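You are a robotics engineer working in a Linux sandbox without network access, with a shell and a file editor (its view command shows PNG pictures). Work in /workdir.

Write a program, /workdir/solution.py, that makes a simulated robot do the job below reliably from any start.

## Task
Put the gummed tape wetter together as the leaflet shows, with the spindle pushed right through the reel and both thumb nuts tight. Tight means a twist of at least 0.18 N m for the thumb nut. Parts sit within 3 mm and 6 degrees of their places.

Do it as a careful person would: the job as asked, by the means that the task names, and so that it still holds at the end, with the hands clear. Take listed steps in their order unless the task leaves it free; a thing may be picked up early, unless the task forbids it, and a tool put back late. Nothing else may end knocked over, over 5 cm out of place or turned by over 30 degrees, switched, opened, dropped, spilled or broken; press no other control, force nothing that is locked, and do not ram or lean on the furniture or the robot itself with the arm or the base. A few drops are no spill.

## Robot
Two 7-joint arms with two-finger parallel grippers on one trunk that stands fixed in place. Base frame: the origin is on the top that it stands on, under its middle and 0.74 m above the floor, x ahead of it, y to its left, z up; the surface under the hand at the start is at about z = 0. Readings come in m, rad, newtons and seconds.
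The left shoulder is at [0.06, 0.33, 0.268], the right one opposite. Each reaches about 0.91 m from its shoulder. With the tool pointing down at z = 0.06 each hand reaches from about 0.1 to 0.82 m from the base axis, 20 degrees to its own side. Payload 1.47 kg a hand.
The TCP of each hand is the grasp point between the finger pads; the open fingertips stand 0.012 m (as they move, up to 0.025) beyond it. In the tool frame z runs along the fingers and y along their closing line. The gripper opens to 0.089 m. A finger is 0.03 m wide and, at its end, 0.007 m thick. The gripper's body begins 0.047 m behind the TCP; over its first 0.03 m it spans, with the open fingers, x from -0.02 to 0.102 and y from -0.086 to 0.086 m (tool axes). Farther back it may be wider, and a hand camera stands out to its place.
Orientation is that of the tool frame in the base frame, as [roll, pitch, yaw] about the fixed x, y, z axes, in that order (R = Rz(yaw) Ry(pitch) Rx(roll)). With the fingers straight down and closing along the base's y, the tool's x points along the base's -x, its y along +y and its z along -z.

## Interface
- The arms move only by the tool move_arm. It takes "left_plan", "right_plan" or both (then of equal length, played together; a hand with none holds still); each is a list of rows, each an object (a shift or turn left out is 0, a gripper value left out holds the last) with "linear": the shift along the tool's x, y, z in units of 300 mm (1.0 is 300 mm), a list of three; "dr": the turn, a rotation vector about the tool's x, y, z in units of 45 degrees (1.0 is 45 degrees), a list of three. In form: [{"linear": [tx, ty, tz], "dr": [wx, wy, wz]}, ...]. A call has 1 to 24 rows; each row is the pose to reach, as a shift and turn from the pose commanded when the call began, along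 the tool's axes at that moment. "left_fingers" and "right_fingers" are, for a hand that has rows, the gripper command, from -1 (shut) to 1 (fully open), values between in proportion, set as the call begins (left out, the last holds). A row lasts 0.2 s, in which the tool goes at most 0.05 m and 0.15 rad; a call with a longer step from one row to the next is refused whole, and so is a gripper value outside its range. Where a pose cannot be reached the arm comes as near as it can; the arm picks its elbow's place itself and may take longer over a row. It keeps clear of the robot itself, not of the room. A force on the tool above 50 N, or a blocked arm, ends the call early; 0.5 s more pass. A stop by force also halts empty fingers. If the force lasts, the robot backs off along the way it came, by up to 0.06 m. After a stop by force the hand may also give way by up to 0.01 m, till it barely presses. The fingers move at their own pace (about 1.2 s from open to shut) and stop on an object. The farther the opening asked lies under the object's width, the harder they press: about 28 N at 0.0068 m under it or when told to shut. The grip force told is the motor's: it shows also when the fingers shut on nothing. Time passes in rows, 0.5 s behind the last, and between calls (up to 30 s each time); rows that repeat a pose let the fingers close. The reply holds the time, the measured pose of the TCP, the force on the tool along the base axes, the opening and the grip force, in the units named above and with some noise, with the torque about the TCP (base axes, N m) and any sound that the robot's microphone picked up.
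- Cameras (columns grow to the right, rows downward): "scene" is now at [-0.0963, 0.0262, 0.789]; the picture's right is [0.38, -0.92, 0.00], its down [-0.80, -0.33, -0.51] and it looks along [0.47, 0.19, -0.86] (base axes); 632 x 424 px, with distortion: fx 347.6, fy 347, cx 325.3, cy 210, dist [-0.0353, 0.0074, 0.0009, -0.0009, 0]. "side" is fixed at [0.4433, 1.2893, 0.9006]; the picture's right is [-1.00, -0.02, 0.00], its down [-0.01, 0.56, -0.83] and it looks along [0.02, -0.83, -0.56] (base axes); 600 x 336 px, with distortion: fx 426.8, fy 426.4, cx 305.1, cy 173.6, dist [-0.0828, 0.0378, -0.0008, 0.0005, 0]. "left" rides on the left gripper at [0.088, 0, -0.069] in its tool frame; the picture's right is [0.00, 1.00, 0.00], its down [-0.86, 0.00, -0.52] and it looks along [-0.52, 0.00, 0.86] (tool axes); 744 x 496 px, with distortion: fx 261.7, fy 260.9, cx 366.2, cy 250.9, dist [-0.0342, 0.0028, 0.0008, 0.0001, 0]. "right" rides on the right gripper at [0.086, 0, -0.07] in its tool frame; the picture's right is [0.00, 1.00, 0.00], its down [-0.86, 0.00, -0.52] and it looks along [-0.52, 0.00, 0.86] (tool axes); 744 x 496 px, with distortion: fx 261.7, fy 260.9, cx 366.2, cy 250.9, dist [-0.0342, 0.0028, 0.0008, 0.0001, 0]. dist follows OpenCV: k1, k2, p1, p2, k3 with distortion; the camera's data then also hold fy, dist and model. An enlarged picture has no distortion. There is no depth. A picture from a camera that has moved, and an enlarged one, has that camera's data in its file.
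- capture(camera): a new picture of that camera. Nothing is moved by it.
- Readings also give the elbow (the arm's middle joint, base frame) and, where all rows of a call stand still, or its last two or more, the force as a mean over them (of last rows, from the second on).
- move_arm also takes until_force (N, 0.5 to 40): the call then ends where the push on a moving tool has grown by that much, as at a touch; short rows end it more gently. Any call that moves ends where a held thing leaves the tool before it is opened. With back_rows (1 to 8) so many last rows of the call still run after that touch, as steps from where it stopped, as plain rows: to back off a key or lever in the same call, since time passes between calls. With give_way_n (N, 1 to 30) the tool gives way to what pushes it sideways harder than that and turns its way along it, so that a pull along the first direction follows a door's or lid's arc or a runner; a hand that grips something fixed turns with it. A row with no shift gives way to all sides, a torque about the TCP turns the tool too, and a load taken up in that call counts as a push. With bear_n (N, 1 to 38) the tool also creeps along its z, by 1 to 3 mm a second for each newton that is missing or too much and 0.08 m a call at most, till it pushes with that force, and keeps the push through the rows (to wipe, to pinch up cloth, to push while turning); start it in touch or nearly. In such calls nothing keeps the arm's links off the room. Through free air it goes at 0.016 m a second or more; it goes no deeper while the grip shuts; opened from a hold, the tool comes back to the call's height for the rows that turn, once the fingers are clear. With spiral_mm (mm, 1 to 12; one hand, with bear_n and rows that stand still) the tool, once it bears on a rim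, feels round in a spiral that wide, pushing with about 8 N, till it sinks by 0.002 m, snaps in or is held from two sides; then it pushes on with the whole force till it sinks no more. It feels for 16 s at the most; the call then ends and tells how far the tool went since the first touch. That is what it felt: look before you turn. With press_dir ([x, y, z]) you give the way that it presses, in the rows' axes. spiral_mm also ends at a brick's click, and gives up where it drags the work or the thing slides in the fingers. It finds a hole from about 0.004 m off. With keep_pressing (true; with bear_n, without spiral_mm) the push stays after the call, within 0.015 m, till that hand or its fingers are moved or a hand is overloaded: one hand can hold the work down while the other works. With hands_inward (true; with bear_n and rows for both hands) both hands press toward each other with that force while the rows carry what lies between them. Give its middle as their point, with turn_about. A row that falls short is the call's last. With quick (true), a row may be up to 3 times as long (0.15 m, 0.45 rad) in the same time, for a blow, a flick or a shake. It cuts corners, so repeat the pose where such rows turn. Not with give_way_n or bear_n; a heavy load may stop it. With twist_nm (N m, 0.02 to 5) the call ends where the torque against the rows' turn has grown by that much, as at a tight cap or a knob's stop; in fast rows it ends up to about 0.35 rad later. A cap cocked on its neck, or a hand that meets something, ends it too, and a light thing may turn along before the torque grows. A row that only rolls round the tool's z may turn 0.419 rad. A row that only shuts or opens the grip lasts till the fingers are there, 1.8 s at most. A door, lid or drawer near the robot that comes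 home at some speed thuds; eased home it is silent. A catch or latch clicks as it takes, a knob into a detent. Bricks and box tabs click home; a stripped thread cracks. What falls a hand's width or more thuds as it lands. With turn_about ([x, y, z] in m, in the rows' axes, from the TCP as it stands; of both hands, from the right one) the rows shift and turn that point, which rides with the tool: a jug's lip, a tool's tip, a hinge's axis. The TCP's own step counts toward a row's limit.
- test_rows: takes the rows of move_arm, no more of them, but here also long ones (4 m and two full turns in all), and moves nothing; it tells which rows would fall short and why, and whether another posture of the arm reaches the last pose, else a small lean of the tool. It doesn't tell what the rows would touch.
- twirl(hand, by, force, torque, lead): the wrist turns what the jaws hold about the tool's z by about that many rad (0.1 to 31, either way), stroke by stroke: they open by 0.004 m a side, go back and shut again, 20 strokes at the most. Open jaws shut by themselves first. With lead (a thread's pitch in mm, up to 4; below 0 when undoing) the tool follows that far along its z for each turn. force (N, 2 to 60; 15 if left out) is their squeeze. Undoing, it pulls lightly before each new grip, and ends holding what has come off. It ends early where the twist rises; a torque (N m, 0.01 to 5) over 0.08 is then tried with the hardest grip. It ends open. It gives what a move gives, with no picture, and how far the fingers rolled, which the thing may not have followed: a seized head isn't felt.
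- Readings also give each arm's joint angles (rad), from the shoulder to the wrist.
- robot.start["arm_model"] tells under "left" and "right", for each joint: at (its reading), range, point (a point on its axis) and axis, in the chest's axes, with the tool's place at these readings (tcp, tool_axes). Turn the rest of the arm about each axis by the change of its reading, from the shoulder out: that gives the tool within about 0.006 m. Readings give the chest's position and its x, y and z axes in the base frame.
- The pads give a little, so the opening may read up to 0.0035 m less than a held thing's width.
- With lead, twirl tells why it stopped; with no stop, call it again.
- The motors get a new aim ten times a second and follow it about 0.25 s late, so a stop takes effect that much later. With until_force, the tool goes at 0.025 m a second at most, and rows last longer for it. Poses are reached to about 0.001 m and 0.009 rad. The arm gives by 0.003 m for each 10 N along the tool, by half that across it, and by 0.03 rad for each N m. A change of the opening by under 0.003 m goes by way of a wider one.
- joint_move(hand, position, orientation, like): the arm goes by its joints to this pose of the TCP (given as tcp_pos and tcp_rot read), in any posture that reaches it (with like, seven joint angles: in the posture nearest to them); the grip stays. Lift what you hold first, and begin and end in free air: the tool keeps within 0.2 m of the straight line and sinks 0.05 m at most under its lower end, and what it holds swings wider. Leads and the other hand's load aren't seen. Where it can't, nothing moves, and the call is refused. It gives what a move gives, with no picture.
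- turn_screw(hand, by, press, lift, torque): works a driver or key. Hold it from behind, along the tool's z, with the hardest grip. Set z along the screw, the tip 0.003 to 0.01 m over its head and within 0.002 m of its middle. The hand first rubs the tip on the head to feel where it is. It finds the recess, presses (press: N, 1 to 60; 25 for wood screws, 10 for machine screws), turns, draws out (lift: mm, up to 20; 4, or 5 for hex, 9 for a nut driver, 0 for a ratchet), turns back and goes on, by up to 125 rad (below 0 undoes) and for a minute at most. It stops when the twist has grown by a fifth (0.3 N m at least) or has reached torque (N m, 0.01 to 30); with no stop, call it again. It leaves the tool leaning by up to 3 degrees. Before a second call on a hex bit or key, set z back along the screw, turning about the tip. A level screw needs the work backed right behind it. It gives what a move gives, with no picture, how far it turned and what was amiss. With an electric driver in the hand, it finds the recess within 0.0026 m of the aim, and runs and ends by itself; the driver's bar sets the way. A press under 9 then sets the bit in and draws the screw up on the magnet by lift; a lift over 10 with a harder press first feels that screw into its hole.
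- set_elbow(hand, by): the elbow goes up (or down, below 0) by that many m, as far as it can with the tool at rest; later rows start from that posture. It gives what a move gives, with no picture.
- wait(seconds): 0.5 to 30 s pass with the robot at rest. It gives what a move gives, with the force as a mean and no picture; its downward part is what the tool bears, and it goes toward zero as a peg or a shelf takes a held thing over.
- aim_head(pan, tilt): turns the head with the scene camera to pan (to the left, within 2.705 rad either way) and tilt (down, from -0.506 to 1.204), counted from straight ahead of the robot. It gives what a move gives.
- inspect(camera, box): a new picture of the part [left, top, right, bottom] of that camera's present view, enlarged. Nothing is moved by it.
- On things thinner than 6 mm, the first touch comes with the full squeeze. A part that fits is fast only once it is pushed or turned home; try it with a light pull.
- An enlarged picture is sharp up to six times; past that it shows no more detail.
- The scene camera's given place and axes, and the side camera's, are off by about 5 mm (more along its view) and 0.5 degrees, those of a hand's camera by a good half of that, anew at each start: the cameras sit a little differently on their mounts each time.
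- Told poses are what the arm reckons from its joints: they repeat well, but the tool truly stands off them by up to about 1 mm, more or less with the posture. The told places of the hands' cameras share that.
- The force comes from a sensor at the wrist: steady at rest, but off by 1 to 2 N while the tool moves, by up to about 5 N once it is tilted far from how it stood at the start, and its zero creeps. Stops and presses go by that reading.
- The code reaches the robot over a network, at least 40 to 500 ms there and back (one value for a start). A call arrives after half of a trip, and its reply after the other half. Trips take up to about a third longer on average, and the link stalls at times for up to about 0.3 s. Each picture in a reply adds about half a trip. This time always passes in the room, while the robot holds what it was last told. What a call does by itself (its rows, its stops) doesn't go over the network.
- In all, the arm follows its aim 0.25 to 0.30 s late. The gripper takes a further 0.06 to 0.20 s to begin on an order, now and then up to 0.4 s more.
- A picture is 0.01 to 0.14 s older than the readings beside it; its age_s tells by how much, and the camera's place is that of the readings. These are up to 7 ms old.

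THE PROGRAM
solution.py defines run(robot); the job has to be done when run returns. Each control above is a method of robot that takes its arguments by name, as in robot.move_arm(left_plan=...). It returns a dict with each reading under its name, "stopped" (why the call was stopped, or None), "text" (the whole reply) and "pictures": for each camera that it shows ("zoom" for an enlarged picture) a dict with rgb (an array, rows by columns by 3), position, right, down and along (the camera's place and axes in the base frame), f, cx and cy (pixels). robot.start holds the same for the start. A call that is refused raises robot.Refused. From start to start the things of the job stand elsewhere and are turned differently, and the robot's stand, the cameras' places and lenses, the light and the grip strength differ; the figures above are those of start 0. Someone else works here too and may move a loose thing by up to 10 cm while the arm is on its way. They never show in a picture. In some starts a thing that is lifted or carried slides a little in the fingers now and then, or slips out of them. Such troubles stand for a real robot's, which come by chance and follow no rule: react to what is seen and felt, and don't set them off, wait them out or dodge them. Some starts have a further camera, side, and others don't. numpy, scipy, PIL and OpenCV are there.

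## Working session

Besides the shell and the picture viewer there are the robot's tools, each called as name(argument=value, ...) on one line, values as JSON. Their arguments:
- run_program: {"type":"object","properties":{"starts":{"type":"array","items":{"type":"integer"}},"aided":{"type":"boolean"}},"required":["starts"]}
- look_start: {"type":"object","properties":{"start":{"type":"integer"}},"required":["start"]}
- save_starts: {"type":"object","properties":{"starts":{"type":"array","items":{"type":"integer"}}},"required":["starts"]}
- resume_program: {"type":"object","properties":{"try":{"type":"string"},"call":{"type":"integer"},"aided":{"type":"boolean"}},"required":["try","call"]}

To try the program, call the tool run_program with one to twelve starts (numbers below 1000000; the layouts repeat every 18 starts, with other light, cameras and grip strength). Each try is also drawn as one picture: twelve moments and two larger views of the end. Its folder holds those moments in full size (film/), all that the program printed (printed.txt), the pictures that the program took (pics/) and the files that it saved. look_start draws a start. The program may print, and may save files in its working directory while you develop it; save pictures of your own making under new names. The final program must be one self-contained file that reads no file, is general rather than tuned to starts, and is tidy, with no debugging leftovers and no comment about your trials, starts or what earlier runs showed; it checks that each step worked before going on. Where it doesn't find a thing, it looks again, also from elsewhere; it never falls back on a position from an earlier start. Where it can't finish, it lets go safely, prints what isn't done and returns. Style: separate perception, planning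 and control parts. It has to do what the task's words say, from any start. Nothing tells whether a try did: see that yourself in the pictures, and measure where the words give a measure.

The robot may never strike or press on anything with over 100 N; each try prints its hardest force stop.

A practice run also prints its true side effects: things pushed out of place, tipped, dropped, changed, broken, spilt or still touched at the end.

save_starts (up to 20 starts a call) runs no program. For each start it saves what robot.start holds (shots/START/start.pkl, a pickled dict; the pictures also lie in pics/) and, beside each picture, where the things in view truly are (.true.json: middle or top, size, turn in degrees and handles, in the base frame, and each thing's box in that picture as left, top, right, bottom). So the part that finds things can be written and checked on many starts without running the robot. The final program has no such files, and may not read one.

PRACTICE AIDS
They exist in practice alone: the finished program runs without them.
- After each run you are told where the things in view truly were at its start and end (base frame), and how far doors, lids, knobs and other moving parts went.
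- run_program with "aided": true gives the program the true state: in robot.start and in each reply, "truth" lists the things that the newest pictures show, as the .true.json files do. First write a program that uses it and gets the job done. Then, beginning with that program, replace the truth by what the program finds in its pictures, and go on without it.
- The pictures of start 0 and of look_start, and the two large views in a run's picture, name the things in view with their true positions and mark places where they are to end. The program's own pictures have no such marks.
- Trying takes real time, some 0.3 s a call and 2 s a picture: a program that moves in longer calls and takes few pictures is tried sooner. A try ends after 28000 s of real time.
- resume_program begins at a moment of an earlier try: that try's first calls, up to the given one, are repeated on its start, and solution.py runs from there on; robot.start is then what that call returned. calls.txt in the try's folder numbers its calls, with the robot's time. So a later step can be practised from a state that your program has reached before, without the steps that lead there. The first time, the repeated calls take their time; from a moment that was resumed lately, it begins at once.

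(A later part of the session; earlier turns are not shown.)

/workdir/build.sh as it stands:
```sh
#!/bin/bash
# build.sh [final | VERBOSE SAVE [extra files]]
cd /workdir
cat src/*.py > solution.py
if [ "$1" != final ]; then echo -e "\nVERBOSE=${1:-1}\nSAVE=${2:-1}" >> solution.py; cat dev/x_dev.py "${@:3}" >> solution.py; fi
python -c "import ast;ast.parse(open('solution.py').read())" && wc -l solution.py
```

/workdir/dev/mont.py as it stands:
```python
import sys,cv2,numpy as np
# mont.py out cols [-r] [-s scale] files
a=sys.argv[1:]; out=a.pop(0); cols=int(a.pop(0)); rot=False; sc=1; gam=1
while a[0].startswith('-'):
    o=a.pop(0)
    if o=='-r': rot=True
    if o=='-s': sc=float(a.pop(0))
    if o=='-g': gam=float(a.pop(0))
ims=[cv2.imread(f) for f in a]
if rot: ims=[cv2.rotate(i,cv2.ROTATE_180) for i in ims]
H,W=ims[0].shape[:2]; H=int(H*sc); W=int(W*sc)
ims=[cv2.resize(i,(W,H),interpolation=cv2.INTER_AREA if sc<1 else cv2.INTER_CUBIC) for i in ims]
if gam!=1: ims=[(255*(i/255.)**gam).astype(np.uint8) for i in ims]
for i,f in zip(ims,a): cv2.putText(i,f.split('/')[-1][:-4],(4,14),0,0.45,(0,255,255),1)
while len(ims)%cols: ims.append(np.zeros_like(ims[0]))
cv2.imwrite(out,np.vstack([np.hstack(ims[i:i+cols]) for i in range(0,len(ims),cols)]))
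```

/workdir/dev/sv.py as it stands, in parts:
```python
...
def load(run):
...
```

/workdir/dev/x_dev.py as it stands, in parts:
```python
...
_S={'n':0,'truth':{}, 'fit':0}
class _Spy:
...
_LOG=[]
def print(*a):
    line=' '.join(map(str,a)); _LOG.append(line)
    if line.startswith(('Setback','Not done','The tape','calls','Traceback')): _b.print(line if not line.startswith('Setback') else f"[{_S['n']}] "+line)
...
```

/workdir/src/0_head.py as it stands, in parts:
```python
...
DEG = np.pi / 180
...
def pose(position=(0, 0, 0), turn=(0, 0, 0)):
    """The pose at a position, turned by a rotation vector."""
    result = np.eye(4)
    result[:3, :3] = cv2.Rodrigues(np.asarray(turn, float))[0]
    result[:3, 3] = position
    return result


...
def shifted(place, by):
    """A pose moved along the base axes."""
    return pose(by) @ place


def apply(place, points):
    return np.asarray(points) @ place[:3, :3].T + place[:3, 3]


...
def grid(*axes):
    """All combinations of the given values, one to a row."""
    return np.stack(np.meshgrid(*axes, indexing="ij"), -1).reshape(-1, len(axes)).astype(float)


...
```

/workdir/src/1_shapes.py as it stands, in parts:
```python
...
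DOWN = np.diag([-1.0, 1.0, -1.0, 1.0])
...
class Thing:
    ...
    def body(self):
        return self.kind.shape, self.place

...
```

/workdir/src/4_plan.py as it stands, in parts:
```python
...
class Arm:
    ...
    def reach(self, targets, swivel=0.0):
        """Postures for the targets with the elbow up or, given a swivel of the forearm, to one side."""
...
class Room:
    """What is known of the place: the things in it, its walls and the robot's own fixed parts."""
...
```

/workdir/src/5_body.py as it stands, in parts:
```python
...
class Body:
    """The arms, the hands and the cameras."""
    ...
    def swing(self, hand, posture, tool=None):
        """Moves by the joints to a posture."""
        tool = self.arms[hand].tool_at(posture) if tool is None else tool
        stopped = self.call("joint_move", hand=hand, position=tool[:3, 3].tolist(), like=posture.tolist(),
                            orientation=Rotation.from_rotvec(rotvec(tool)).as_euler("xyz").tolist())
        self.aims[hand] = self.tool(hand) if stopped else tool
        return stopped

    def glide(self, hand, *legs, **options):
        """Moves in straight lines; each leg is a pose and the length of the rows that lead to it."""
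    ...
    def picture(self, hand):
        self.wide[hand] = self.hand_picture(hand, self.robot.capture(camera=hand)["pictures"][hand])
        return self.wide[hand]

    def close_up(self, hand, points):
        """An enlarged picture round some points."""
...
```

```bash
cd /workdir; cat src/5_body.py dev/x_dev.py; ls runs/014_start31 | head -20; wc -l runs/014_start31/log.txt
```

```text
# =============================================================================================
# Control: the robot's controls, in terms of poses
# =============================================================================================

class Body:
    """The arms, the hands and the cameras."""
    FULL_OPENING = 0.0888

    def __init__(self, robot):
        self.robot = robot
        self.readings = robot.start
        chest = pose(robot.start["chest position"])
        chest[:3, :3] = np.transpose(robot.start["chest axes"])
        self.arms = {hand: Arm(robot.start["arm_model"][hand], chest) for hand in HANDS}
        self.aims = {hand: self.tool(hand) for hand in HANDS}
        self.mounts = {hand: np.eye(4) for hand in HANDS}
        self.wide = {}

    def call(self, control, **arguments):
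        """Runs a control and returns why it was stopped, if it was."""
        try:
            self.readings = getattr(self.robot, control)(**arguments)
        except self.robot.Refused as refusal:
            raise Setback(f"{control} was refused: {refusal}") from refusal
        return self.readings["stopped"]

    def tool(self, hand):
        turn = Rotation.from_euler("xyz", self.readings[f"{hand}_tcp_rot"])
        return pose(self.readings[f"{hand}_tcp_pos"], turn.as_rotvec())

    def posture(self, hand):
        return np.array(self.readings[f"{hand}_joint angles"])

    def opening(self, hand):
        return self.readings[f"{hand}_grip_width"]

    def force(self, hand):
        return np.array(self.readings[f"{hand}_ft_force"])

    def twist(self, hand):
        """The torque with which a thing resists a turn about the tool's z."""
        return -np.array(self.readings[f"{hand}_ft_torque"]) @ self.tool(hand)[:3, 2]

    def swing(self, hand, posture, tool=None):
        """Moves by the joints to a posture."""
        tool = self.arms[hand].tool_at(posture) if tool is None else tool
        stopped = self.call("joint_move", hand=hand, position=tool[:3, 3].tolist(), like=posture.tolist(),
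                            orientation=Rotation.from_rotvec(rotvec(tool)).as_euler("xyz").tolist())
        self.aims[hand] = self.tool(hand) if stopped else tool
        return stopped

    def glide(self, hand, *legs, **options):
        """Moves in straight lines; each leg is a pose and the length of the rows that lead to it."""
        if apart(self.aims[hand], self.tool(hand)) > 6 * MM:
            self.aims[hand] = self.tool(hand)
        path = [self.aims[hand]]
        for goal, stride in legs:
            shift, turn = goal[:3, 3] - path[-1][:3, 3], rotvec(inv(path[-1]) @ goal)
            rolling = norm(shift) < 1e-6 and norm(turn[:2]) < 1e-6
            count = int(max(norm(shift) / stride, norm(turn) / (0.4 if rolling else 0.1))) + 1
            path += [shifted(path[-1], shift * share) @ pose(turn=turn * share)
                     for share in np.arange(1, count + 1) / count]
        for first in range(1, len(path), 24):
            chunk = path[first:first + 24]
            rows = [{"linear": (row[:3, 3] / 0.3).tolist(), "dr": (rotvec(row) / (45 * DEG)).tolist()}
                    for row in inv(self.aims[hand]) @ chunk]
            stopped = self.call("move_arm", **{f"{hand}_plan": rows}, **options)
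            self.aims[hand] = self.tool(hand) if stopped else chunk[-1]
            if stopped:
                return stopped
        return None

    def settle(self, hand, goal, across):
        """Goes to a pose nearby, and makes up for what the joints lag square to the given direction."""
        aim = goal
        for _ in range(3):
            stopped = self.glide(hand, (aim, 0.02))
            miss = goal[:3, 3] - self.tool(hand)[:3, 3]
            miss -= across * (miss @ across)
            if stopped or not 0.45 * MM < norm(miss) < 4 * MM:
                break
            aim = shifted(aim, 0.7 * miss)
        return stopped

    def fingers(self, hand, opening):
        order = float(np.clip(2 * opening / self.FULL_OPENING - 1, -1, 1))
        return self.call("move_arm", **{f"{hand}_plan": [{}], f"{hand}_fingers": order})

    def balls(self, hand):
        return self.arms[hand].balls(self.posture(hand))

    def hand_picture(self, hand, data):
        own = self.arms[hand].links(self.posture(hand)[None])[0, :-3]
        balls = np.vstack([fixed_balls(self.arms), own, self.balls(other_hand(hand))])
        picture = Picture(data, hand, balls, self.tool(hand), self.opening(hand))
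        picture.place = picture.told @ self.mounts[hand]
        return picture

    def picture(self, hand):
        self.wide[hand] = self.hand_picture(hand, self.robot.capture(camera=hand)["pictures"][hand])
        return self.wide[hand]

    def close_up(self, hand, points):
        """An enlarged picture round some points."""
        wide = self.wide[hand]
        pixels = np.clip(wide.project(apply(wide.tool @ inv(self.tool(hand)), points))[0], 0, wide.size)
        half = np.clip(max(np.ptp(pixels, axis=0) / wide.size) * 0.65, 1 / 11, 0.5) * wide.size
        middle = np.clip((pixels.min(0) + pixels.max(0)) / 2, half, wide.size - half)
        box = np.r_[middle - half, middle + half].astype(int).tolist()
        return self.hand_picture(hand, self.robot.inspect(camera=hand, box=box)["pictures"]["zoom"])

    def head_picture(self, pan, tilt):
        self.call("aim_head", pan=pan, tilt=tilt)
        balls = np.vstack([fixed_balls(self.arms), *map(self.balls, HANDS)])
        return Picture(self.robot.capture(camera="scene")["pictures"]["scene"], "scene", balls)


# ============================== DEV HOOKS ==============================
import time as _time, traceback as _tb
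np.set_printoptions(precision=3, suppress=True, linewidth=170)
_NAMES={'tape wetter frame':FRAME,'leaflet':LEAFLET,'gummed tape reel':REEL,'reel spindle':SPINDLE,'water trough':TROUGH,'wetting roller':WETTING,'pressure roller':PRESSURE,'guide roller':GUIDE,'tear bar':BAR,'thumb nut':NUT,'reel holder':HOLDER,'roller rack':RACK,'taped trimmings bundle':BUNDLE}
_KN={id(k.shape):k.name for k in _NAMES.values()}
_S={'n':0,'truth':{}, 'fit':0}
class _Spy:
    def __init__(s,r): s._r=r; s.start=r.start; s.Refused=r.Refused; s._note(r.start)
    def _note(s,r):
        t=r.get('truth')
        if t:
            t=t['things'] if isinstance(t,dict) else t
            _S['last']=t
            for x in t: _S['truth'][(x['name'],tuple(round(c/0.02) for c in x['centre']))]=x
    def __getattr__(s,name):
        def f(**k):
            _S['n']+=1
            try: r=getattr(s._r,name)(**k)
            except s.Refused as e:
                print(f"  [{_S['n']}] {name} REFUSED {e}"); raise
            s._note(r)
            if name in('move_arm','joint_move','twirl','wait') and (VERBOSE or r['stopped']):
                h=k.get('hand') or ('left' if 'left_plan' in k else 'right')
                extra=[l for l in r['text'].split('\n') if not l.startswith(('left_','right_','time','chest','head')) and 'joints allow' not in l]
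                print(f"  [{_S['n']}] t={r['time']} {name} {h} n={len(k.get(h+'_plan',[]))} p={r[h+'_tcp_pos']} w={r[h+'_grip_width']} F={r[h+'_ft_force']} {extra or ''}")
            return r
        return f
def _draw(pic,items,others=(),gamma=.75):
    im=(255*(pic.rgb[:,:,::-1]/255.)**gamma).astype(np.uint8).copy()
    for (shape,place),col in zip(items,[(255,0,255),(0,255,0)]):
        P,_=visible_edges(shape,place,pic,others,max(.4e-3,5*norm(place[:3,3]-pic.eye)/pic.focal[0]))
        for u in pic.project(apply(place,P))[0] if len(P) else (): cv2.circle(im,(int(u[0]*16),int(u[1]*16)),14,col,-1,cv2.LINE_AA,4)
    return im
_fit_edges=fit_edges
def fit_edges(shape,guess,pictures,slack,spans,others=(),**k):
    f=_fit_edges(shape,guess,pictures,slack,spans,others,**k)
    if _S.get('quiet'): return f
    _S['fit']+=1; name=_KN.get(id(shape),'?'); d=inv(guess)@f.place
    print(f"  [{_S['n']}] fit{_S['fit']} {name} sup {f.support:.2f} len {f.length:.3f} at {f.place[:3,3].round(4)} d {(d[:3,3]/MM).round(1)} {(rotvec(d)/DEG).round(1)}"+(f" mount {(f.mount[:3,3]/MM).round(1)} {(rotvec(f.mount)/DEG).round(2)}" if 'mount_slack' in k else ''))
    if pictures and SAVE:
        im=_draw(pictures[-1],[(shape,guess),(shape,f.place)],others)
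        cv2.putText(im,f"{name} {f.support:.2f}",(200,16),0,.6,(0,255,255),2)
        cv2.imwrite(f"fit{_S['fit']:03d}.jpg",im)
    return f
def _truth_place(t):
    k=_NAMES.get(t['name']); c=list(t['centre'])
    if k is None or not k.grips: c[2]=0
    p=pose(c,Z*t['yaw']*DEG)
    if k is SPINDLE and c[2]>0.014: p=p@turned(X,t['tilt']*DEG)
    return p
def _quiet(f):
    def g(*a,**k):
        q=_S.get('quiet'); _S['quiet']=True
        try: return f(*a,**k)
        finally: _S['quiet']=q
    return g
_take_stock=_quiet(Scout.take_stock)
def _ts(s,pictures,cells,*a):
    before=list(s.room.things); _take_stock(s,pictures,cells,*a)
    print(f"  stock from {len(pictures)} pics, {len(cells)} cells: gone",[t.kind.name for t in before if t not in s.room.things],'new',[(t.kind.name,*(t.place[:3,3]/MM).round().astype(int).tolist(),round(yaw_of(t.place)/DEG)) for t in s.room.things if t not in before],'missing',[k.name for k in s.room.missing()])
    if SAVE:
        import pickle; _S['stock']=_S.get('stock',0)+1
        with open(f"stock{_S['stock']}.pkl",'wb') as f: pickle.dump(dict(pics=[vars(p)|{'blockers':None,'levels':[],'rgb':cv2.imencode('.jpg',p.rgb,[1,97])[1]} for p in pictures],cells=cells,things=[(t.kind.name,t.place,bool(t.step)) for t in before]),f) if _S['stock']>2 else None
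Scout.take_stock=_ts
_run=run
import builtins as _b
_LOG=[]
def print(*a):
    line=' '.join(map(str,a)); _LOG.append(line)
    if line.startswith(('Setback','Not done','The tape','calls','Traceback')): _b.print(line if not line.startswith('Setback') else f"[{_S['n']}] "+line)
def run(robot):
    _S.update(n=0,truth={},fit=0,stock=0); _LOG.clear()
    t=_time.process_time()
    try: _run(_Spy(robot))
    except Exception: print(_tb.format_exc())
    print('calls',_S['n'],'cpu',round(_time.process_time()-t))
    open('log.txt','w').write('\n'.join(_LOG)+'\n')
calls.txt
film
film.png
fit001.jpg
fit002.jpg
fit003.jpg
fit004.jpg
fit005.jpg
fit006.jpg
fit007.jpg
fit008.jpg
fit009.jpg
fit010.jpg
fit011.jpg
fit012.jpg
fit013.jpg
fit014.jpg
fit015.jpg
fit016.jpg
fit017.jpg
557 runs/014_start31/log.txt
```

```bash
cd /workdir; grep -v "move_arm\|joint_move" runs/014_start31/log.txt | cut -c1-190
```

```text
  stock from 12 pics, 1051 cells: gone [] new [('frame', 445, 180, -2, -135), ('leaflet', 627, -38, 0, -136)] missing ['reel holder', 'roller rack', 'reel', 'trough', 'spindle', 'tear bar', 
  [58] fit1 frame sup 0.84 len 10.902 at [ 0.442  0.183 -0.002] d [ 0. -5.  0.] [0.1 0.  0.2] mount [ 3.1 -3.6 -3.1] [-0.11  0.14  0.06]
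  [67] fit2 frame sup 0.81 len 11.886 at [ 0.443  0.183 -0.002] d [-1.   0.7  0. ] [ 0.1 -0.  -0.2] mount [ 3.9 -1.8 -2.1] [-0.21  0.18  0.01]
  stock from 18 pics, 1051 cells: gone [] new [('reel holder', 728, 371, -2, -105), ('roller rack', 188, -14, 0, 49), ('bundle', 290, -431, -2, 45), ('reel', 736, 396, 65, -105), ('trough', 
== reel left 9.0 
  [71] fit3 reel sup 0.89 len 0.275 at [0.734 0.397 0.065] d [ 0.1 -1.5  0.2] [-0.2  0.   0.2]
  [73] fit4 reel sup 0.90 len 0.263 at [0.734 0.397 0.066] d [ 0.3 -0.5  0.5] [-0.3 -0.   0.1]
  [79] fit5 reel sup 0.94 len 0.174 at [0.52  0.261 0.19 ] d [ 0.1 -0.2  0.5] [-0.1 -0.   0.3]
  [79] fit6 frame sup 0.82 len 1.923 at [ 0.442  0.183 -0.001] d [ 0.9 -0.4  0. ] [-0.1 -0.2  0.4]
  [84] fit7 reel sup 0.98 len 0.174 at [0.52  0.261 0.161] d [ 0.1 -0.  -0. ] [-0.1  0.   0.1]
  [84] fit8 frame sup 0.85 len 1.650 at [ 0.442  0.183 -0.002] d [-0.  -0.1 -0.2] [-0.1 -0.1 -0.1]
   short 1.0 stopped in row 4 (left hand): the force on the tool changed by as much as was asked; the commanded pose now lies on the row's line, as far along as the tool got [-0.5 -0.1  0.6]
  [92] fit9 frame sup 0.73 len 4.068 at [ 0.442  0.183 -0.002] d [ 0.3 -0.1 -0.8] [-0.   0.1 -0.1]
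  [92] fit10 reel sup 0.96 len 0.278 at [0.52  0.262 0.07 ] d [-0.6 -0.6  0.6] [ 0.2 -0.  -0.4]
== spindle left 18.4 
  [95] fit11 spindle sup 0.79 len 0.376 at [0.663 0.242 0.012] d [ 0.2 -0.5  0.7] [ 3.2  0.  -2.6]
  [95] fit12 spindle sup 0.80 len 0.378 at [0.663 0.242 0.013] d [ 0.3 -0.9  1.5] [ 2.9  0.  -2.6]
  [97] fit13 spindle sup 0.83 len 0.376 at [0.663 0.242 0.013] d [ 0.2 -0.3  0.2] [ 0.3  0.  -0.1]
  [105] fit14 spindle sup 0.85 len 0.298 at [0.453 0.328 0.072] d [ 0.2 -0.4 -0.1] [-0.1 -0.   0. ]
  [105] fit15 frame sup 0.73 len 2.130 at [ 0.442  0.183 -0.002] d [-0.4  0.   0.6] [-0.   0.2 -0.3]
  [110] fit16 spindle sup 0.85 len 0.299 at [0.473 0.308 0.074] d [-0.1  0.1  0.2] [-0. -0.  0.]
  [110] fit17 spindle sup 0.85 len 0.296 at [0.473 0.308 0.074] d [-0.1  0.1  0.2] [-0. -0.  0.]
  [110] fit18 spindle sup 0.85 len 0.298 at [0.473 0.308 0.074] d [-0.1  0.1  0.2] [-0. -0.  0.]
  [110] fit19 frame sup 0.74 len 2.703 at [ 0.442  0.183 -0.002] d [ 0.  -0.3 -0.1] [-0.   0.   0.1]
   short 2.5 stopped in row 21 (left hand): the force on the tool changed by as much as was asked; the commanded pose now lies on the row's line, as far along as the tool got [-0.8  0.4  0.1
  [116] fit20 frame sup 0.75 len 1.854 at [ 0.442  0.183 -0.002] d [ 0.1  0.1 -0.1] [ 0.1 -0.   0.2]
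  [116] fit21 spindle sup 0.83 len 0.243 at [0.506 0.275 0.074] d [-0.  -2.7  0.9] [-0.3 -0.  -0.2]
== spindle left 13.4 
  [120] fit22 spindle sup 0.83 len 0.258 at [0.507 0.274 0.075] d [-0.2  0.9  0.7] [0.4 0.  0.1]
  [124] fit23 spindle sup 0.86 len 0.264 at [0.507 0.274 0.075] d [ 0.2 -0.2  0. ] [-0.2 -0.   0. ]
  [130] fit24 spindle sup 0.86 len 0.278 at [0.452 0.329 0.074] d [ 0.4 -0.5 -0.1] [ 0. -0. -0.]
  [130] fit25 frame sup 0.72 len 2.283 at [ 0.442  0.183 -0.002] d [0.  0.1 0.2] [-0. -0. -0.]
  [133] t=267.5 wait right n=0 p=[0.3796, -0.2135, 0.4203] w=0.0888 F=[-0.1, -0.2, 0.4] 
Setback: the spindle has slipped out of the fingers.
  stock from 5 pics, 169 cells: gone [] new [('spindle', 477, 308, 15, -137)] missing []
== spindle left 15.9 
  [145] fit26 spindle sup 0.79 len 0.381 at [0.476 0.306 0.018] d [1.6 0.8 2.1] [ 4.2  0.  -2.4]
  [145] fit27 spindle sup 0.85 len 0.381 at [0.475 0.308 0.019] d [ 1.6 -1.2  4.3] [ 3.5  0.  -2.4]
  [149] fit28 spindle sup 0.86 len 0.360 at [0.475 0.307 0.018] d [ 0.3 -1.3  1.3] [-0.4  0.  -0. ]
  [155] fit29 spindle sup 0.86 len 0.259 at [0.452 0.329 0.073] d [ 0.2 -0.4 -0.2] [-0.1 -0.   0. ]
  [155] fit30 frame sup 0.70 len 2.850 at [ 0.442  0.183 -0.002] d [0.2 0.1 0.1] [-0.  -0.   0.1]
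  [158] fit31 spindle sup 0.86 len 0.259 at [0.473 0.308 0.073] d [-0.1  0.2 -0.1] [-0. -0.  0.]
  [158] fit32 frame sup 0.71 len 3.363 at [ 0.442  0.183 -0.002] d [-0.   0.1  0.1] [-0. -0.  0.]
   short 2.0 stopped in row 19 (left hand): the force on the tool changed by as much as was asked; the commanded pose now lies on the row's line, as far along as the tool got [-0.8  0.5  0.4
  [164] fit33 frame sup 0.73 len 2.283 at [ 0.442  0.183 -0.002] d [ 0.2 -0.1  0. ] [0.  0.1 0.2]
  [164] fit34 spindle sup 0.90 len 0.238 at [0.506 0.275 0.074] d [-0.1 -2.5  1. ] [-0.  -0.  -0.3]
== trough left 17.5 
  [167] fit35 trough sup 0.91 len 0.426 at [0.534 0.435 0.01 ] d [ 0.3 -0.7  0.1] [ 0.4 -0.   0.1]
  [169] fit36 trough sup 0.91 len 0.425 at [0.534 0.435 0.01 ] d [-0.1 -0.   0.2] [-0.1  0.   0. ]
  [177] fit37 trough sup 0.84 len 0.354 at [0.414 0.155 0.131] d [-0.2  0.2  0.9] [-0.1 -0.1  0. ]
  [177] fit38 trough sup 0.85 len 0.355 at [0.415 0.154 0.132] d [-0.2 -0.4  1.4] [-0.4 -0.1  0. ]
  [177] fit39 trough sup 0.85 len 0.355 at [0.415 0.154 0.132] d [-0.2 -0.5  1.5] [-0.5 -0.1  0. ]
  [177] fit40 frame sup 0.89 len 5.838 at [ 0.442  0.183 -0.001] d [0.2 0.2 0.5] [ 0.1  0.1 -0.2]
  [180] fit41 trough sup 0.85 len 0.354 at [0.414 0.155 0.102] d [-0.1  0.1  0.1] [-0. -0.  0.]
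  [180] fit42 trough sup 0.85 len 0.355 at [0.414 0.155 0.103] d [-0.  -0.1  0.3] [-0.1 -0.   0. ]
  [180] fit43 trough sup 0.85 len 0.356 at [0.414 0.155 0.103] d [-0.  -0.1  0.3] [-0.1 -0.   0. ]
  [180] fit44 frame sup 0.88 len 4.884 at [ 0.441  0.183 -0.001] d [ 0.1 -0.1 -0.2] [0.1 0.  0. ]
   short 1.4 stopped in row 24 (left hand): the force on the tool changed by as much as was asked; the commanded pose now lies on the row's line, as far along as the tool got [-0.5  0.1  1. 
  [188] fit45 frame sup 0.90 len 4.323 at [ 0.442  0.183 -0.001] d [-0.2  0.1  0.1] [-0.1  0.  -0. ]
  [188] fit46 trough sup 0.93 len 0.130 at [0.412 0.155 0.022] d [-0.9  0.7  0.2] [-0.1 -0.   0.2]
== wetting roller right 22.0 
  [193] fit47 wetting roller sup 0.89 len 0.510 at [0.157 0.267 0.019] d [-0.8 -1.8  0.4] [-0.4 -0.  -0. ]
  [195] fit48 wetting roller sup 0.91 len 0.491 at [0.157 0.267 0.019] d [0.1 0.  0.1] [-0.2  0.   0.1]
  [204] fit49 wetting roller sup 0.86 len 0.391 at [0.415 0.155 0.125] d [-0.6  0.2  0.4] [-0.2 -0.  -0. ]
  [204] fit50 frame sup 0.84 len 5.475 at [ 0.443  0.183 -0.002] d [-1.4  1.2 -0.2] [ 0.  -0.1 -0.2]
  [207] fit51 wetting roller sup 0.87 len 0.385 at [0.416 0.155 0.097] d [-0.2  0.4  0.3] [ 0. -0. -0.]
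  [207] fit52 frame sup 0.78 len 5.013 at [ 0.444  0.183 -0.001] d [-0.1  0.1  0.2] [-0. -0. -0.]
   short 1.8 stopped in row 20 (right hand): the force on the tool changed by as much as was asked; the commanded pose now lies on the row's line, as far along as the tool got [-0.4 -0.7  0.
  [215] fit53 frame sup 0.80 len 4.365 at [ 0.443  0.183 -0.002] d [ 0.3 -0.1 -0.3] [ 0.  -0.1 -0. ]
  [215] fit54 wetting roller sup 0.91 len 0.246 at [0.416 0.155 0.041] d [-0.6  0.3  0.7] [0.  0.  0.1]
== pressure roller left 11.0 
  [219] fit55 pressure roller sup 0.92 len 0.428 at [ 0.325 -0.066  0.011] d [0.5 0.6 0.6] [ 0.  -0.   1.2]
  [223] fit56 pressure roller sup 0.93 len 0.404 at [ 0.324 -0.066  0.011] d [0.3 0.3 0.5] [-0.1  0.   0. ]
  [231] fit57 pressure roller sup 0.84 len 0.345 at [0.414 0.155 0.125] d [-1.   0.5 -0. ] [0.  0.  0.1]
  [231] fit58 pressure roller sup 0.83 len 0.322 at [0.414 0.155 0.125] d [-0.9  0.5 -0.1] [0.1 0.  0.1]
  [231] fit59 pressure roller sup 0.52 len 0.308 at [0.412 0.158 0.121] d [-0.4  4.  -3.9] [12.5 -0.   0.1]
  [231] fit60 frame sup 0.89 len 5.403 at [ 0.441  0.183 -0.001] d [ 1.5 -1.   0.2] [0.  0.2 0.3]
  [234] fit61 pressure roller sup 0.86 len 0.345 at [0.414 0.155 0.098] d [0.3 0.  0.1] [-0.1 -0.   0.1]
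  [234] fit62 frame sup 0.89 len 4.485 at [ 0.442  0.183 -0.001] d [-0.2  0.1 -0. ] [ 0. -0.  0.]
   short 0.9 stopped in row 15 (left hand): the force on the tool changed by as much as was asked; the commanded pose now lies on the row's line, as far along as the tool got [-0.4 -0.2  1. 
  [240] fit63 frame sup 0.90 len 4.215 at [ 0.442  0.183 -0.001] d [-0.1 -0.1  0.1] [-0.1  0.  -0. ]
  [240] fit64 pressure roller sup 0.92 len 0.295 at [0.413 0.154 0.072] d [-0.6 -0.4  0.3] [-0.1 -0.  -0.1]
== guide roller right 16.6 
  [244] fit65 guide roller sup 0.93 len 0.314 at [0.202 0.002 0.03 ] d [ 0.2 -0.1  0.1] [-0.   0.   0.2]
  [247] fit66 guide roller sup 0.89 len 0.272 at [0.202 0.002 0.03 ] d [0.1 0.  0.2] [ 0.1  0.  -0. ]
  [255] fit67 guide roller sup 0.83 len 0.273 at [0.45  0.193 0.125] d [-0.7 -1.5 -0.1] [-0.8  0.   0. ]
  [255] fit68 guide roller sup 0.85 len 0.275 at [0.449 0.193 0.126] d [-0.8 -2.1  0.4] [-1.3  0.   0. ]
  [255] fit69 guide roller sup 0.86 len 0.307 at [0.45  0.193 0.125] d [-0.9 -1.9  0.2] [-1.2  0.   0.1]
  [255] fit70 frame sup 0.78 len 4.089 at [ 0.443  0.183 -0.002] d [-1.2  1.  -0.1] [-0.  -0.1 -0.2]
  [258] fit71 guide roller sup 0.87 len 0.303 at [0.453 0.192 0.097] d [-0.5  0.7  0.5] [-0.  0. -0.]
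  [258] fit72 frame sup 0.79 len 3.858 at [ 0.443  0.183 -0.001] d [-0.3  0.1  0.2] [-0.  0. -0.]
   short 1.7 stopped in row 17 (right hand): the force on the tool changed by as much as was asked; the commanded pose now lies on the row's line, as far along as the tool got [-1.1 -0.7  1.
  [264] fit73 frame sup 0.76 len 3.852 at [ 0.443  0.183 -0.002] d [-0.  -0.1 -0.2] [-0. -0. -0.]
  [264] fit74 guide roller sup 0.90 len 0.244 at [0.453 0.192 0.059] d [-0.6  0.5  0.5] [0.1 0.  0. ]
== guide roller left 17.2 
  [269] fit75 guide roller sup 0.91 len 0.322 at [ 0.126 -0.086  0.031] d [ 1.8 -0.6 -1.1] [-0.6  0.  -1.1]
  [271] fit76 guide roller sup 0.90 len 0.279 at [ 0.126 -0.086  0.031] d [-0.   0.1 -0.6] [ 0.1 -0.  -0.1]
  [278] fit77 guide roller sup 0.87 len 0.273 at [0.379 0.118 0.126] d [-0.7 -0.5 -0. ] [-0.1  0.   0.1]
  [278] fit78 frame sup 0.88 len 5.064 at [ 0.442  0.183 -0.001] d [ 1.3 -0.9  0.5] [0.  0.2 0.2]
  [281] fit79 guide roller sup 0.87 len 0.307 at [0.376 0.118 0.097] d [-0.4  0.2 -0. ] [-0.2  0.   0.1]
  [281] fit80 frame sup 0.88 len 4.311 at [ 0.442  0.183 -0.001] d [ 0.1 -0.3 -0.3] [ 0. -0.  0.]
   short 1.6 stopped in row 18 (left hand): the force on the tool changed by as much as was asked; the commanded pose now lies on the row's line, as far along as the tool got [-0.3  0.3  0.9
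  [287] fit81 frame sup 0.87 len 4.506 at [ 0.442  0.183 -0.001] d [-0.1 -0.1  0.1] [-0. -0. -0.]
  [287] fit82 guide roller sup 0.90 len 0.244 at [0.377 0.118 0.059] d [0.3 0.1 0.4] [-0.   0.   0.1]
== tear bar left 13.4 
  [292] fit83 tear bar sup 0.94 len 0.312 at [0.343 0.264 0.002] d [ 0.2 -0.1 -1. ] [-0.2 -0.   0. ]
  [295] fit84 tear bar sup 0.97 len 0.328 at [0.343 0.263 0.001] d [-0.2 -1.  -0.2] [-0.5 -0.  -0. ]
  [303] fit85 tear bar sup 0.95 len 0.236 at [0.337 0.079 0.104] d [-0.9  0.8  0.2] [ 0.4 -0.   0.2]
  [303] fit86 frame sup 0.88 len 3.756 at [ 0.441  0.183 -0.001] d [ 0.3 -0.1  0.2] [-0.1 -0.1 -0. ]
  [306] fit87 tear bar sup 0.97 len 0.243 at [0.338 0.079 0.076] d [ 0.2 -0.1  0.1] [0.  0.  0.1]
  [306] fit88 frame sup 0.90 len 2.718 at [ 0.442  0.183 -0.001] d [-0.4  0.1  0. ] [0. 0. 0.]
   short 13.7 stopped in row 8 (left hand): the force on the tool changed by as much as was asked; the commanded pose now lies on the row's line, as far along as the tool got [-0.3  0.3  0.2
Setback: the tear bar is caught 14 mm before its seat.
  [314] fit89 tear bar sup 0.94 len 0.242 at [0.337 0.079 0.104] d [ 1.2 -0.9  0.8] [0.5 0.  0. ]
  [314] fit90 frame sup 0.84 len 3.690 at [ 0.442  0.183 -0.001] d [-0.1  0.2  0.1] [ 0.2 -0.   0. ]
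  [318] fit91 tear bar sup 0.97 len 0.243 at [0.338 0.08  0.076] d [-0.3 -0.2 -0.3] [-0.4 -0.  -0.2]
  [318] fit92 frame sup 0.87 len 2.778 at [ 0.442  0.183 -0.001] d [-0.1  0.   0. ] [ 0. -0. -0.]
   short -0.8 stopped in row 15 (left hand): the force on the tool changed by as much as was asked; the commanded pose now lies on the row's line, as far along as the tool got [-0.2  0.5  1.
  [326] fit93 frame sup 0.84 len 3.144 at [ 0.442  0.183 -0.001] d [ 0.3 -0.1 -0.2] [ 0.  0. -0.]
  [326] fit94 tear bar sup 0.96 len 0.293 at [0.337 0.079 0.052] d [ 0.4 -0.  -1. ] [ 0.3 -0.   0. ]
== thumb nut right 12.0 
  [332] fit95 thumb nut sup 0.94 len 0.143 at [0.238 0.166 0.006] d [ 2.   0.4 -0. ] [0. 0. 0.]
  [336] fit96 thumb nut sup 0.96 len 0.144 at [0.238 0.166 0.006] d [ 0.1 -0.3  0.1] [-0.  0.  0.]
  [345] fit97 thumb nut sup 0.95 len 0.122 at [0.316 0.102 0.107] d [ 0.2 -0.7  0.1] [ 0.  -0.2  0. ]
  [345] fit98 frame sup 0.81 len 2.325 at [ 0.443  0.183 -0.001] d [-0.6  1.5 -0. ] [ 0.1 -0.  -0.1]
  [348] fit99 thumb nut sup 0.96 len 0.120 at [0.316 0.101 0.078] d [0.6 0.5 0.1] [-0.1 -0.   0. ]
  [348] fit100 frame sup 0.83 len 1.899 at [ 0.443  0.183 -0.001] d [-0.3 -0.2 -0.1] [0.1 0.  0. ]
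   short 5.4 stopped in row 6 (right hand): the force on the tool changed by as much as was asked; the commanded pose now lies on the row's line, as far along as the tool got [ 0.1 -0.1  0.8
   strokes -1.4000000000000001 1.0
   stroke 2.4 [-0.6  1.7 -0.1] [-2.4 -0.9  0.1] 0.02 None
   stroke 4.8 [0.  0.7 0.6] [-2.1 -2.9  1.7] 0.02 None
   stroke 7.2 [-0.3  0.3  0. ] [-2.9 -3.   1.2] 0.02 None
   stroke 9.6 [-0.8  1.  -0.3] [-2.6 -1.1 -0.4] 0.03 None
   stroke 12.0 [-0.6  1.2 -0.2] [-2.7 -3.   1. ] 0.02 None
   stroke 14.4 [0.1 0.3 0.2] [-2.9 -2.9  0.9] 0.03 None
   stroke 16.8 [-1.5  1.1  0.6] [-2.8 -2.   0.6] 0.02 None
   stroke 19.2 [-0.3  0.4  0.1] [-2.7 -2.9  0.9] 0.03 None
   stroke 21.6 [-0.1 -0.8 -0.1] [-2.8 -3.5  1.3] 0.02 None
   stroke 24.0 [-0.8  0.1  0.5] [-3.2 -3.9  2.6] 0.04 None
   stroke 26.4 [-1.   1.4 -0.2] [-2.8 -3.   1.1] 0.03 None
   stroke 28.8 [-1.   0.   0.1] [-2.7 -2.6  1.1] 0.02 None
   stroke 31.2 [-0.7  1.5 -0.1] [-2.7 -3.3  1.1] 0.02 None
   stroke 33.6 [0.1 0.2 0.2] [-0.2 -0.6 -0.3] -0.12 stopped in row 7 (right hand): the torque grew by the amount asked; the commanded pose is now the measured one
   twists [0.   0.12 0.21 0.28]
  [419] fit101 frame sup 0.86 len 1.029 at [ 0.443  0.183 -0.001] d [ 0. -0. -0.] [-0.1 -0.   0. ]
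  [419] fit102 thumb nut sup 0.93 len 0.144 at [0.317 0.101 0.065] d [0.2 0.5 0.1] [ 0.  0. -0.]
== thumb nut right 13.0 
  [423] fit103 thumb nut sup 0.94 len 0.143 at [0.116 0.117 0.006] d [ 0.8 -0.7 -0.3] [-0.  0.  0.]
  [425] fit104 thumb nut sup 0.95 len 0.143 at [0.116 0.117 0.006] d [-0.5 -0.2 -0.1] [0. 0. 0.]
  [433] fit105 thumb nut sup 0.89 len 0.120 at [0.361 0.058 0.106] d [ 0.9 -0.5  0.1] [ 0.1 -0.1  0. ]
  [433] fit106 frame sup 0.84 len 2.682 at [ 0.443  0.183 -0.001] d [-0.1  0.   0. ] [-0.1  0.  -0.1]
  [436] fit107 thumb nut sup 0.96 len 0.120 at [0.361 0.057 0.078] d [-0.3  0.2 -0.5] [-0.   0.1 -0. ]
  [436] fit108 frame sup 0.82 len 2.034 at [ 0.443  0.183 -0.001] d [ 0.1 -0.2  0.2] [-0.  0.  0.]
   short 5.4 stopped in row 6 (right hand): the force on the tool changed by as much as was asked; the commanded pose now lies on the row's line, as far along as the tool got [ 0.  -0.4  0.8
   strokes -1.3 1.1
   stroke 2.4 [ 0.  -0.7  0.5] [-0.8 -3.4  0. ] 0.01 None
   stroke 4.8 [ 1.  -2.3  0.4] [-2.7 -5.6  2.1] 0.01 None
   stroke 7.2 [ 1.1 -1.8  0.3] [-1.6 -4.9  1.1] 0.02 None
   stroke 9.6 [ 1.2 -2.1  0.4] [-0.7 -5.5  1.8] 0.03 None
   stroke 12.0 [ 1.  -2.1  0.1] [-3.  -5.1  2.6] 0.03 None
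   stroke 14.4 [ 0.9 -1.3  0.3] [-1.9 -5.5  2.2] 0.03 None
   stroke 16.8 [ 0.8 -1.8  0.5] [-1.8 -4.8  0.6] 0.02 None
   stroke 19.1 [ 1.2 -2.2  0.6] [-0.7 -4.8  1.7] 0.02 None
   stroke 21.5 [ 0.9 -1.6  0.5] [-2.2 -5.4  2.8] -0.03 None
   stroke 23.9 [ 0.5 -1.6  0.1] [-2.7 -5.8  2.5] 0.00 None
   stroke 26.3 [ 0.8 -1.6  0.4] [-0.4 -4.9  1.6] 0.02 None
   stroke 28.7 [-0.8 -3.   2.2] [-3.1 -5.   2.8] 0.04 None
   stroke 31.1 [ 0.9 -1.1  0. ] [-2.5 -5.2  2.2] 0.03 None
   stroke 33.5 [ 1.1 -0.5  0.1] [-1.4 -1.8  0. ] 0.05 None
   stroke 33.7 [ 1.3 -2.5  0.7] [-1.  -2.2 -0.1] -0.09 stopped in row 3 (right hand): the torque grew by the amount asked; the commanded pose is now the measured one
   twists [0.   0.16 0.27 0.34]
  [511] fit109 frame sup 0.87 len 2.043 at [ 0.443  0.183 -0.001] d [-0.2 -0.2 -0.2] [-0.1 -0.1  0.1]
  [511] fit110 thumb nut sup 0.93 len 0.144 at [0.36  0.057 0.065] d [0.  0.5 0.1] [-0. -0.  0.]
The tape wetter is together, and both thumb nuts are tight.
calls 512 cpu 109
```

View /workdir/runs/014_start31/film.png

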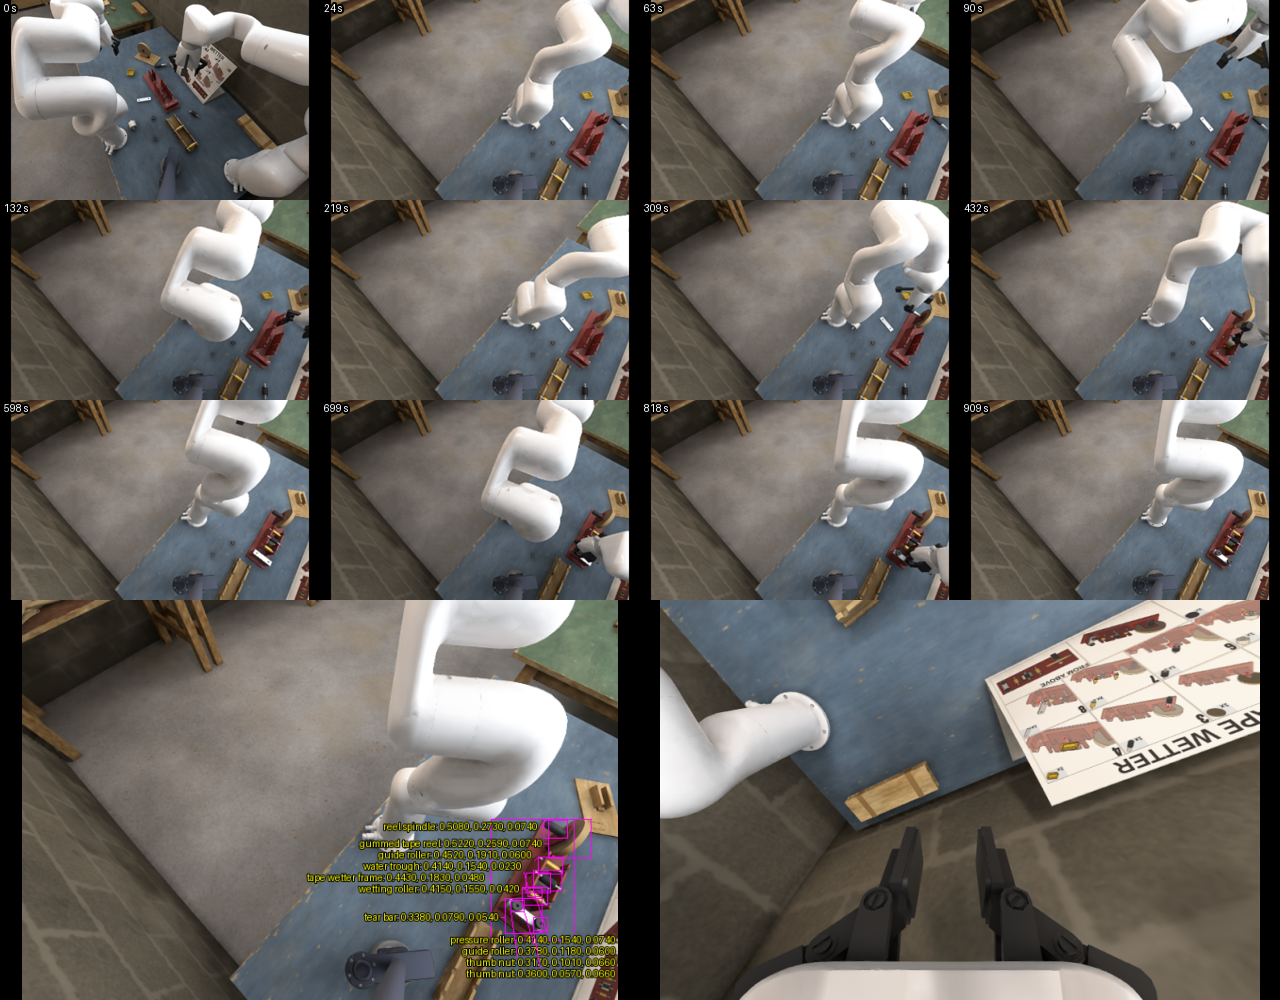

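```bash
cd /workdir; python dev/mont.py tmp/m.jpg 2 runs/014_start31/fit031.jpg runs/014_start31/fit034.jpg runs/014_start31/fit021.jpg runs/014_start31/fit013.jpg; ls runs/014_start31/pics | wc -l; ls shots/0; ls start0 start0/pics; python - <<'E'
import json,glob
for f in glob.glob('/workdir/shots/0/**/*scene*.true.json',recursive=True):
    t=json.load(open(f))
    t=t['things'] if isinstance(t,dict) else t
    for x in t: print(x)
E
```

```text
258
pics
start.pkl
start0:
pics

start0/pics:
000_left.json
000_left.png
000_right.json
000_right.png
000_scene.json
000_scene.png
000_side.json
000_side.png
{'name': 'tape wetter frame', 'centre': [0.51, 0.117, 0.048], 'size': [0.35, 0.1, 0.096], 'yaw': -131.0, 'tilt': 0, 'foot_top_z': [0.0, 0.096], 'box': [331, 114, 428, 225]}
{'name': 'gummed tape reel', 'centre': [0.72, 0.432, 0.068], 'size': [0.12, 0.016, 0.12], 'yaw': -161.0, 'tilt': 1, 'foot_top_z': [0.007, 0.129], 'box': [297, 56, 307, 97]}
{'name': 'reel spindle', 'centre': [0.684, 0.348, 0.016], 'size': [0.025, 0.092, 0.025], 'yaw': 25.0, 'tilt': 5, 'foot_top_z': [0.0, 0.033], 'box': [308, 100, 338, 109]}
{'name': 'water trough', 'centre': [0.48, 0.301, 0.011], 'size': [0.056, 0.045, 0.022], 'yaw': -4.0, 'tilt': 0, 'foot_top_z': [0.0, 0.022], 'box': [300, 145, 323, 168]}
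{'name': 'wetting roller', 'centre': [0.375, -0.138, 0.02], 'size': [0.04, 0.068, 0.04], 'yaw': 148.0, 'tilt': 0, 'foot_top_z': [0.0, 0.04], 'box': [448, 227, 469, 249]}
{'name': 'guide roller', 'centre': [0.174, -0.048, 0.031], 'size': [0.018, 0.068, 0.018], 'yaw': -144.0, 'tilt': 6, 'foot_top_z': [0.021, 0.041], 'box': [386, 292, 416, 304]}
{'name': 'pressure roller', 'centre': [0.235, 0.05, 0.012], 'size': [0.024, 0.068, 0.024], 'yaw': 72.0, 'tilt': 0, 'foot_top_z': [0.0, 0.024], 'box': [357, 251, 377, 273]}
{'name': 'guide roller', 'centre': [0.081, -0.115, 0.031], 'size': [0.018, 0.068, 0.018], 'yaw': -144.0, 'tilt': 6, 'foot_top_z': [0.021, 0.041], 'box': [404, 344, 437, 358]}
{'name': 'tear bar', 'centre': [0.325, 0.235, 0.005], 'size': [0.024, 0.09, 0.009], 'yaw': 72.0, 'tilt': 0, 'foot_top_z': [0.0, 0.009], 'box': [296, 194, 325, 223]}
{'name': 'thumb nut', 'centre': [0.249, 0.314, 0.008], 'size': [0.026, 0.026, 0.015], 'yaw': -43.0, 'tilt': 0, 'foot_top_z': [0.0, 0.015], 'box': [266, 216, 276, 226]}
{'name': 'thumb nut', 'centre': [0.18, 0.188, 0.008], 'size': [0.026, 0.026, 0.015], 'yaw': -148.0, 'tilt': 0, 'foot_top_z': [0.0, 0.015], 'box': [300, 256, 311, 268]}
{'name': 'leaflet', 'centre': [0.627, -0.017, 0.133], 'size': [0.42, 0.193, 0.265], 'yaw': -135.0, 'tilt': 0, 'foot_top_z': [0.0, 0.265], 'box': [370, 24, 544, 224]}
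```

View /workdir/tmp/m.jpg

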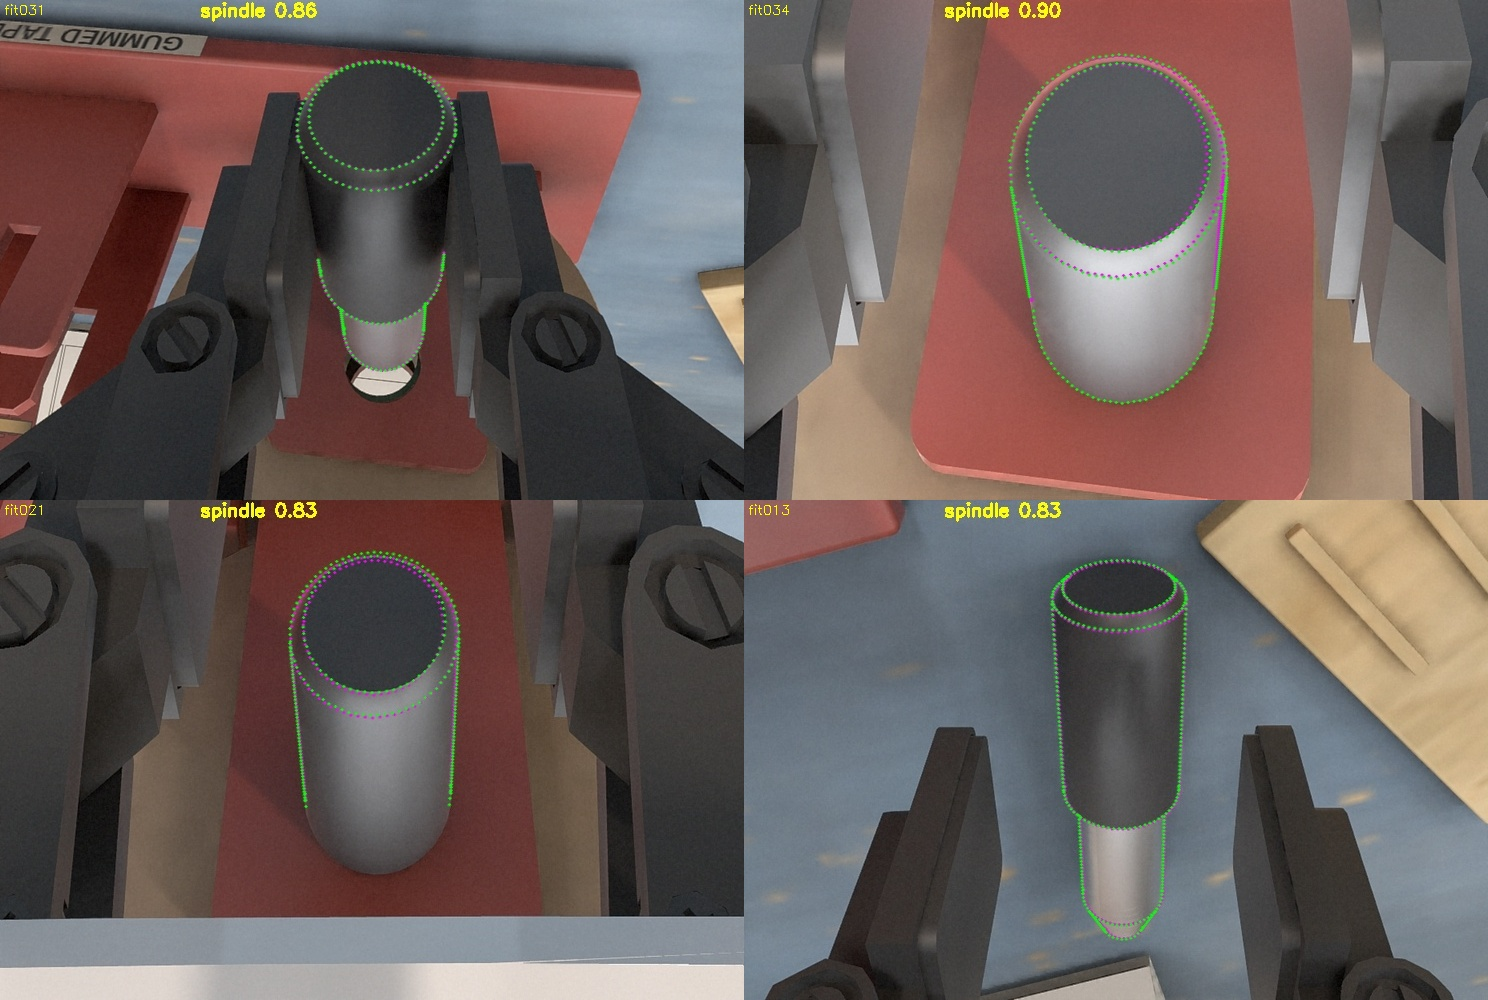

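```bash
cd /workdir; sed -n 160,168p runs/014_start31/calls.txt | cut -c1-200; cat > dev/e_spindle.py <<'E'

def run(robot):
    _S.update(n=0,truth={},fit=0,stock=0); _LOG.clear()
    r=_Spy(robot); body=Body(r); room=Room(body.arms)
    frame=pose((0.443,0.183,0),Z*-135*DEG)
    hand='left'
    body.glide(hand,(shifted(body.tool(hand),0.12*Z),0.03))
    body.picture(hand)
    for i,(x,y,z,turn) in enumerate([(-0.11+0.088,-0.016,0.14,0),(-0.11+0.088,0.016,0.14,0),(-0.11-0.088,-0.016,0.14,180)]):
        # camera at tool x +0.088 -> with DOWN tool x = -frame x
        tool=frame@pose((x+ (0.03 if turn==0 else -0.03),y,z+0.02),Z*turn*DEG)@DOWN
        post,ok=body.arms[hand].reach(tool[None])
        print(ok)
        if not ok[0]: continue
        body.swing(hand,post[0],tool)
        p=body.picture(hand)
        cv2.imwrite(f'w{i}.png',p.rgb[:,:,::-1])
        p=body.close_up(hand,apply(frame,grid((-0.125,-0.095),(-0.03,0.03),(0.065,0.095))))
        cv2.imwrite(f'z{i}.png',p.rgb[:,:,::-1])
    open('log.txt','w').write('\n'.join(_LOG)+'\n')
E
./build.sh 1 1 dev/e_spindle.py
```

```text
160 318.8 s move_arm
161 319.0 s capture
162 319.3 s inspect
163 321.6 s joint_move
164 323.2 s move_arm
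165 323.5 s inspect
166 325.0 s move_arm
167 325.2 s inspect
168 328.0 s move_arm
1935 solution.py
```

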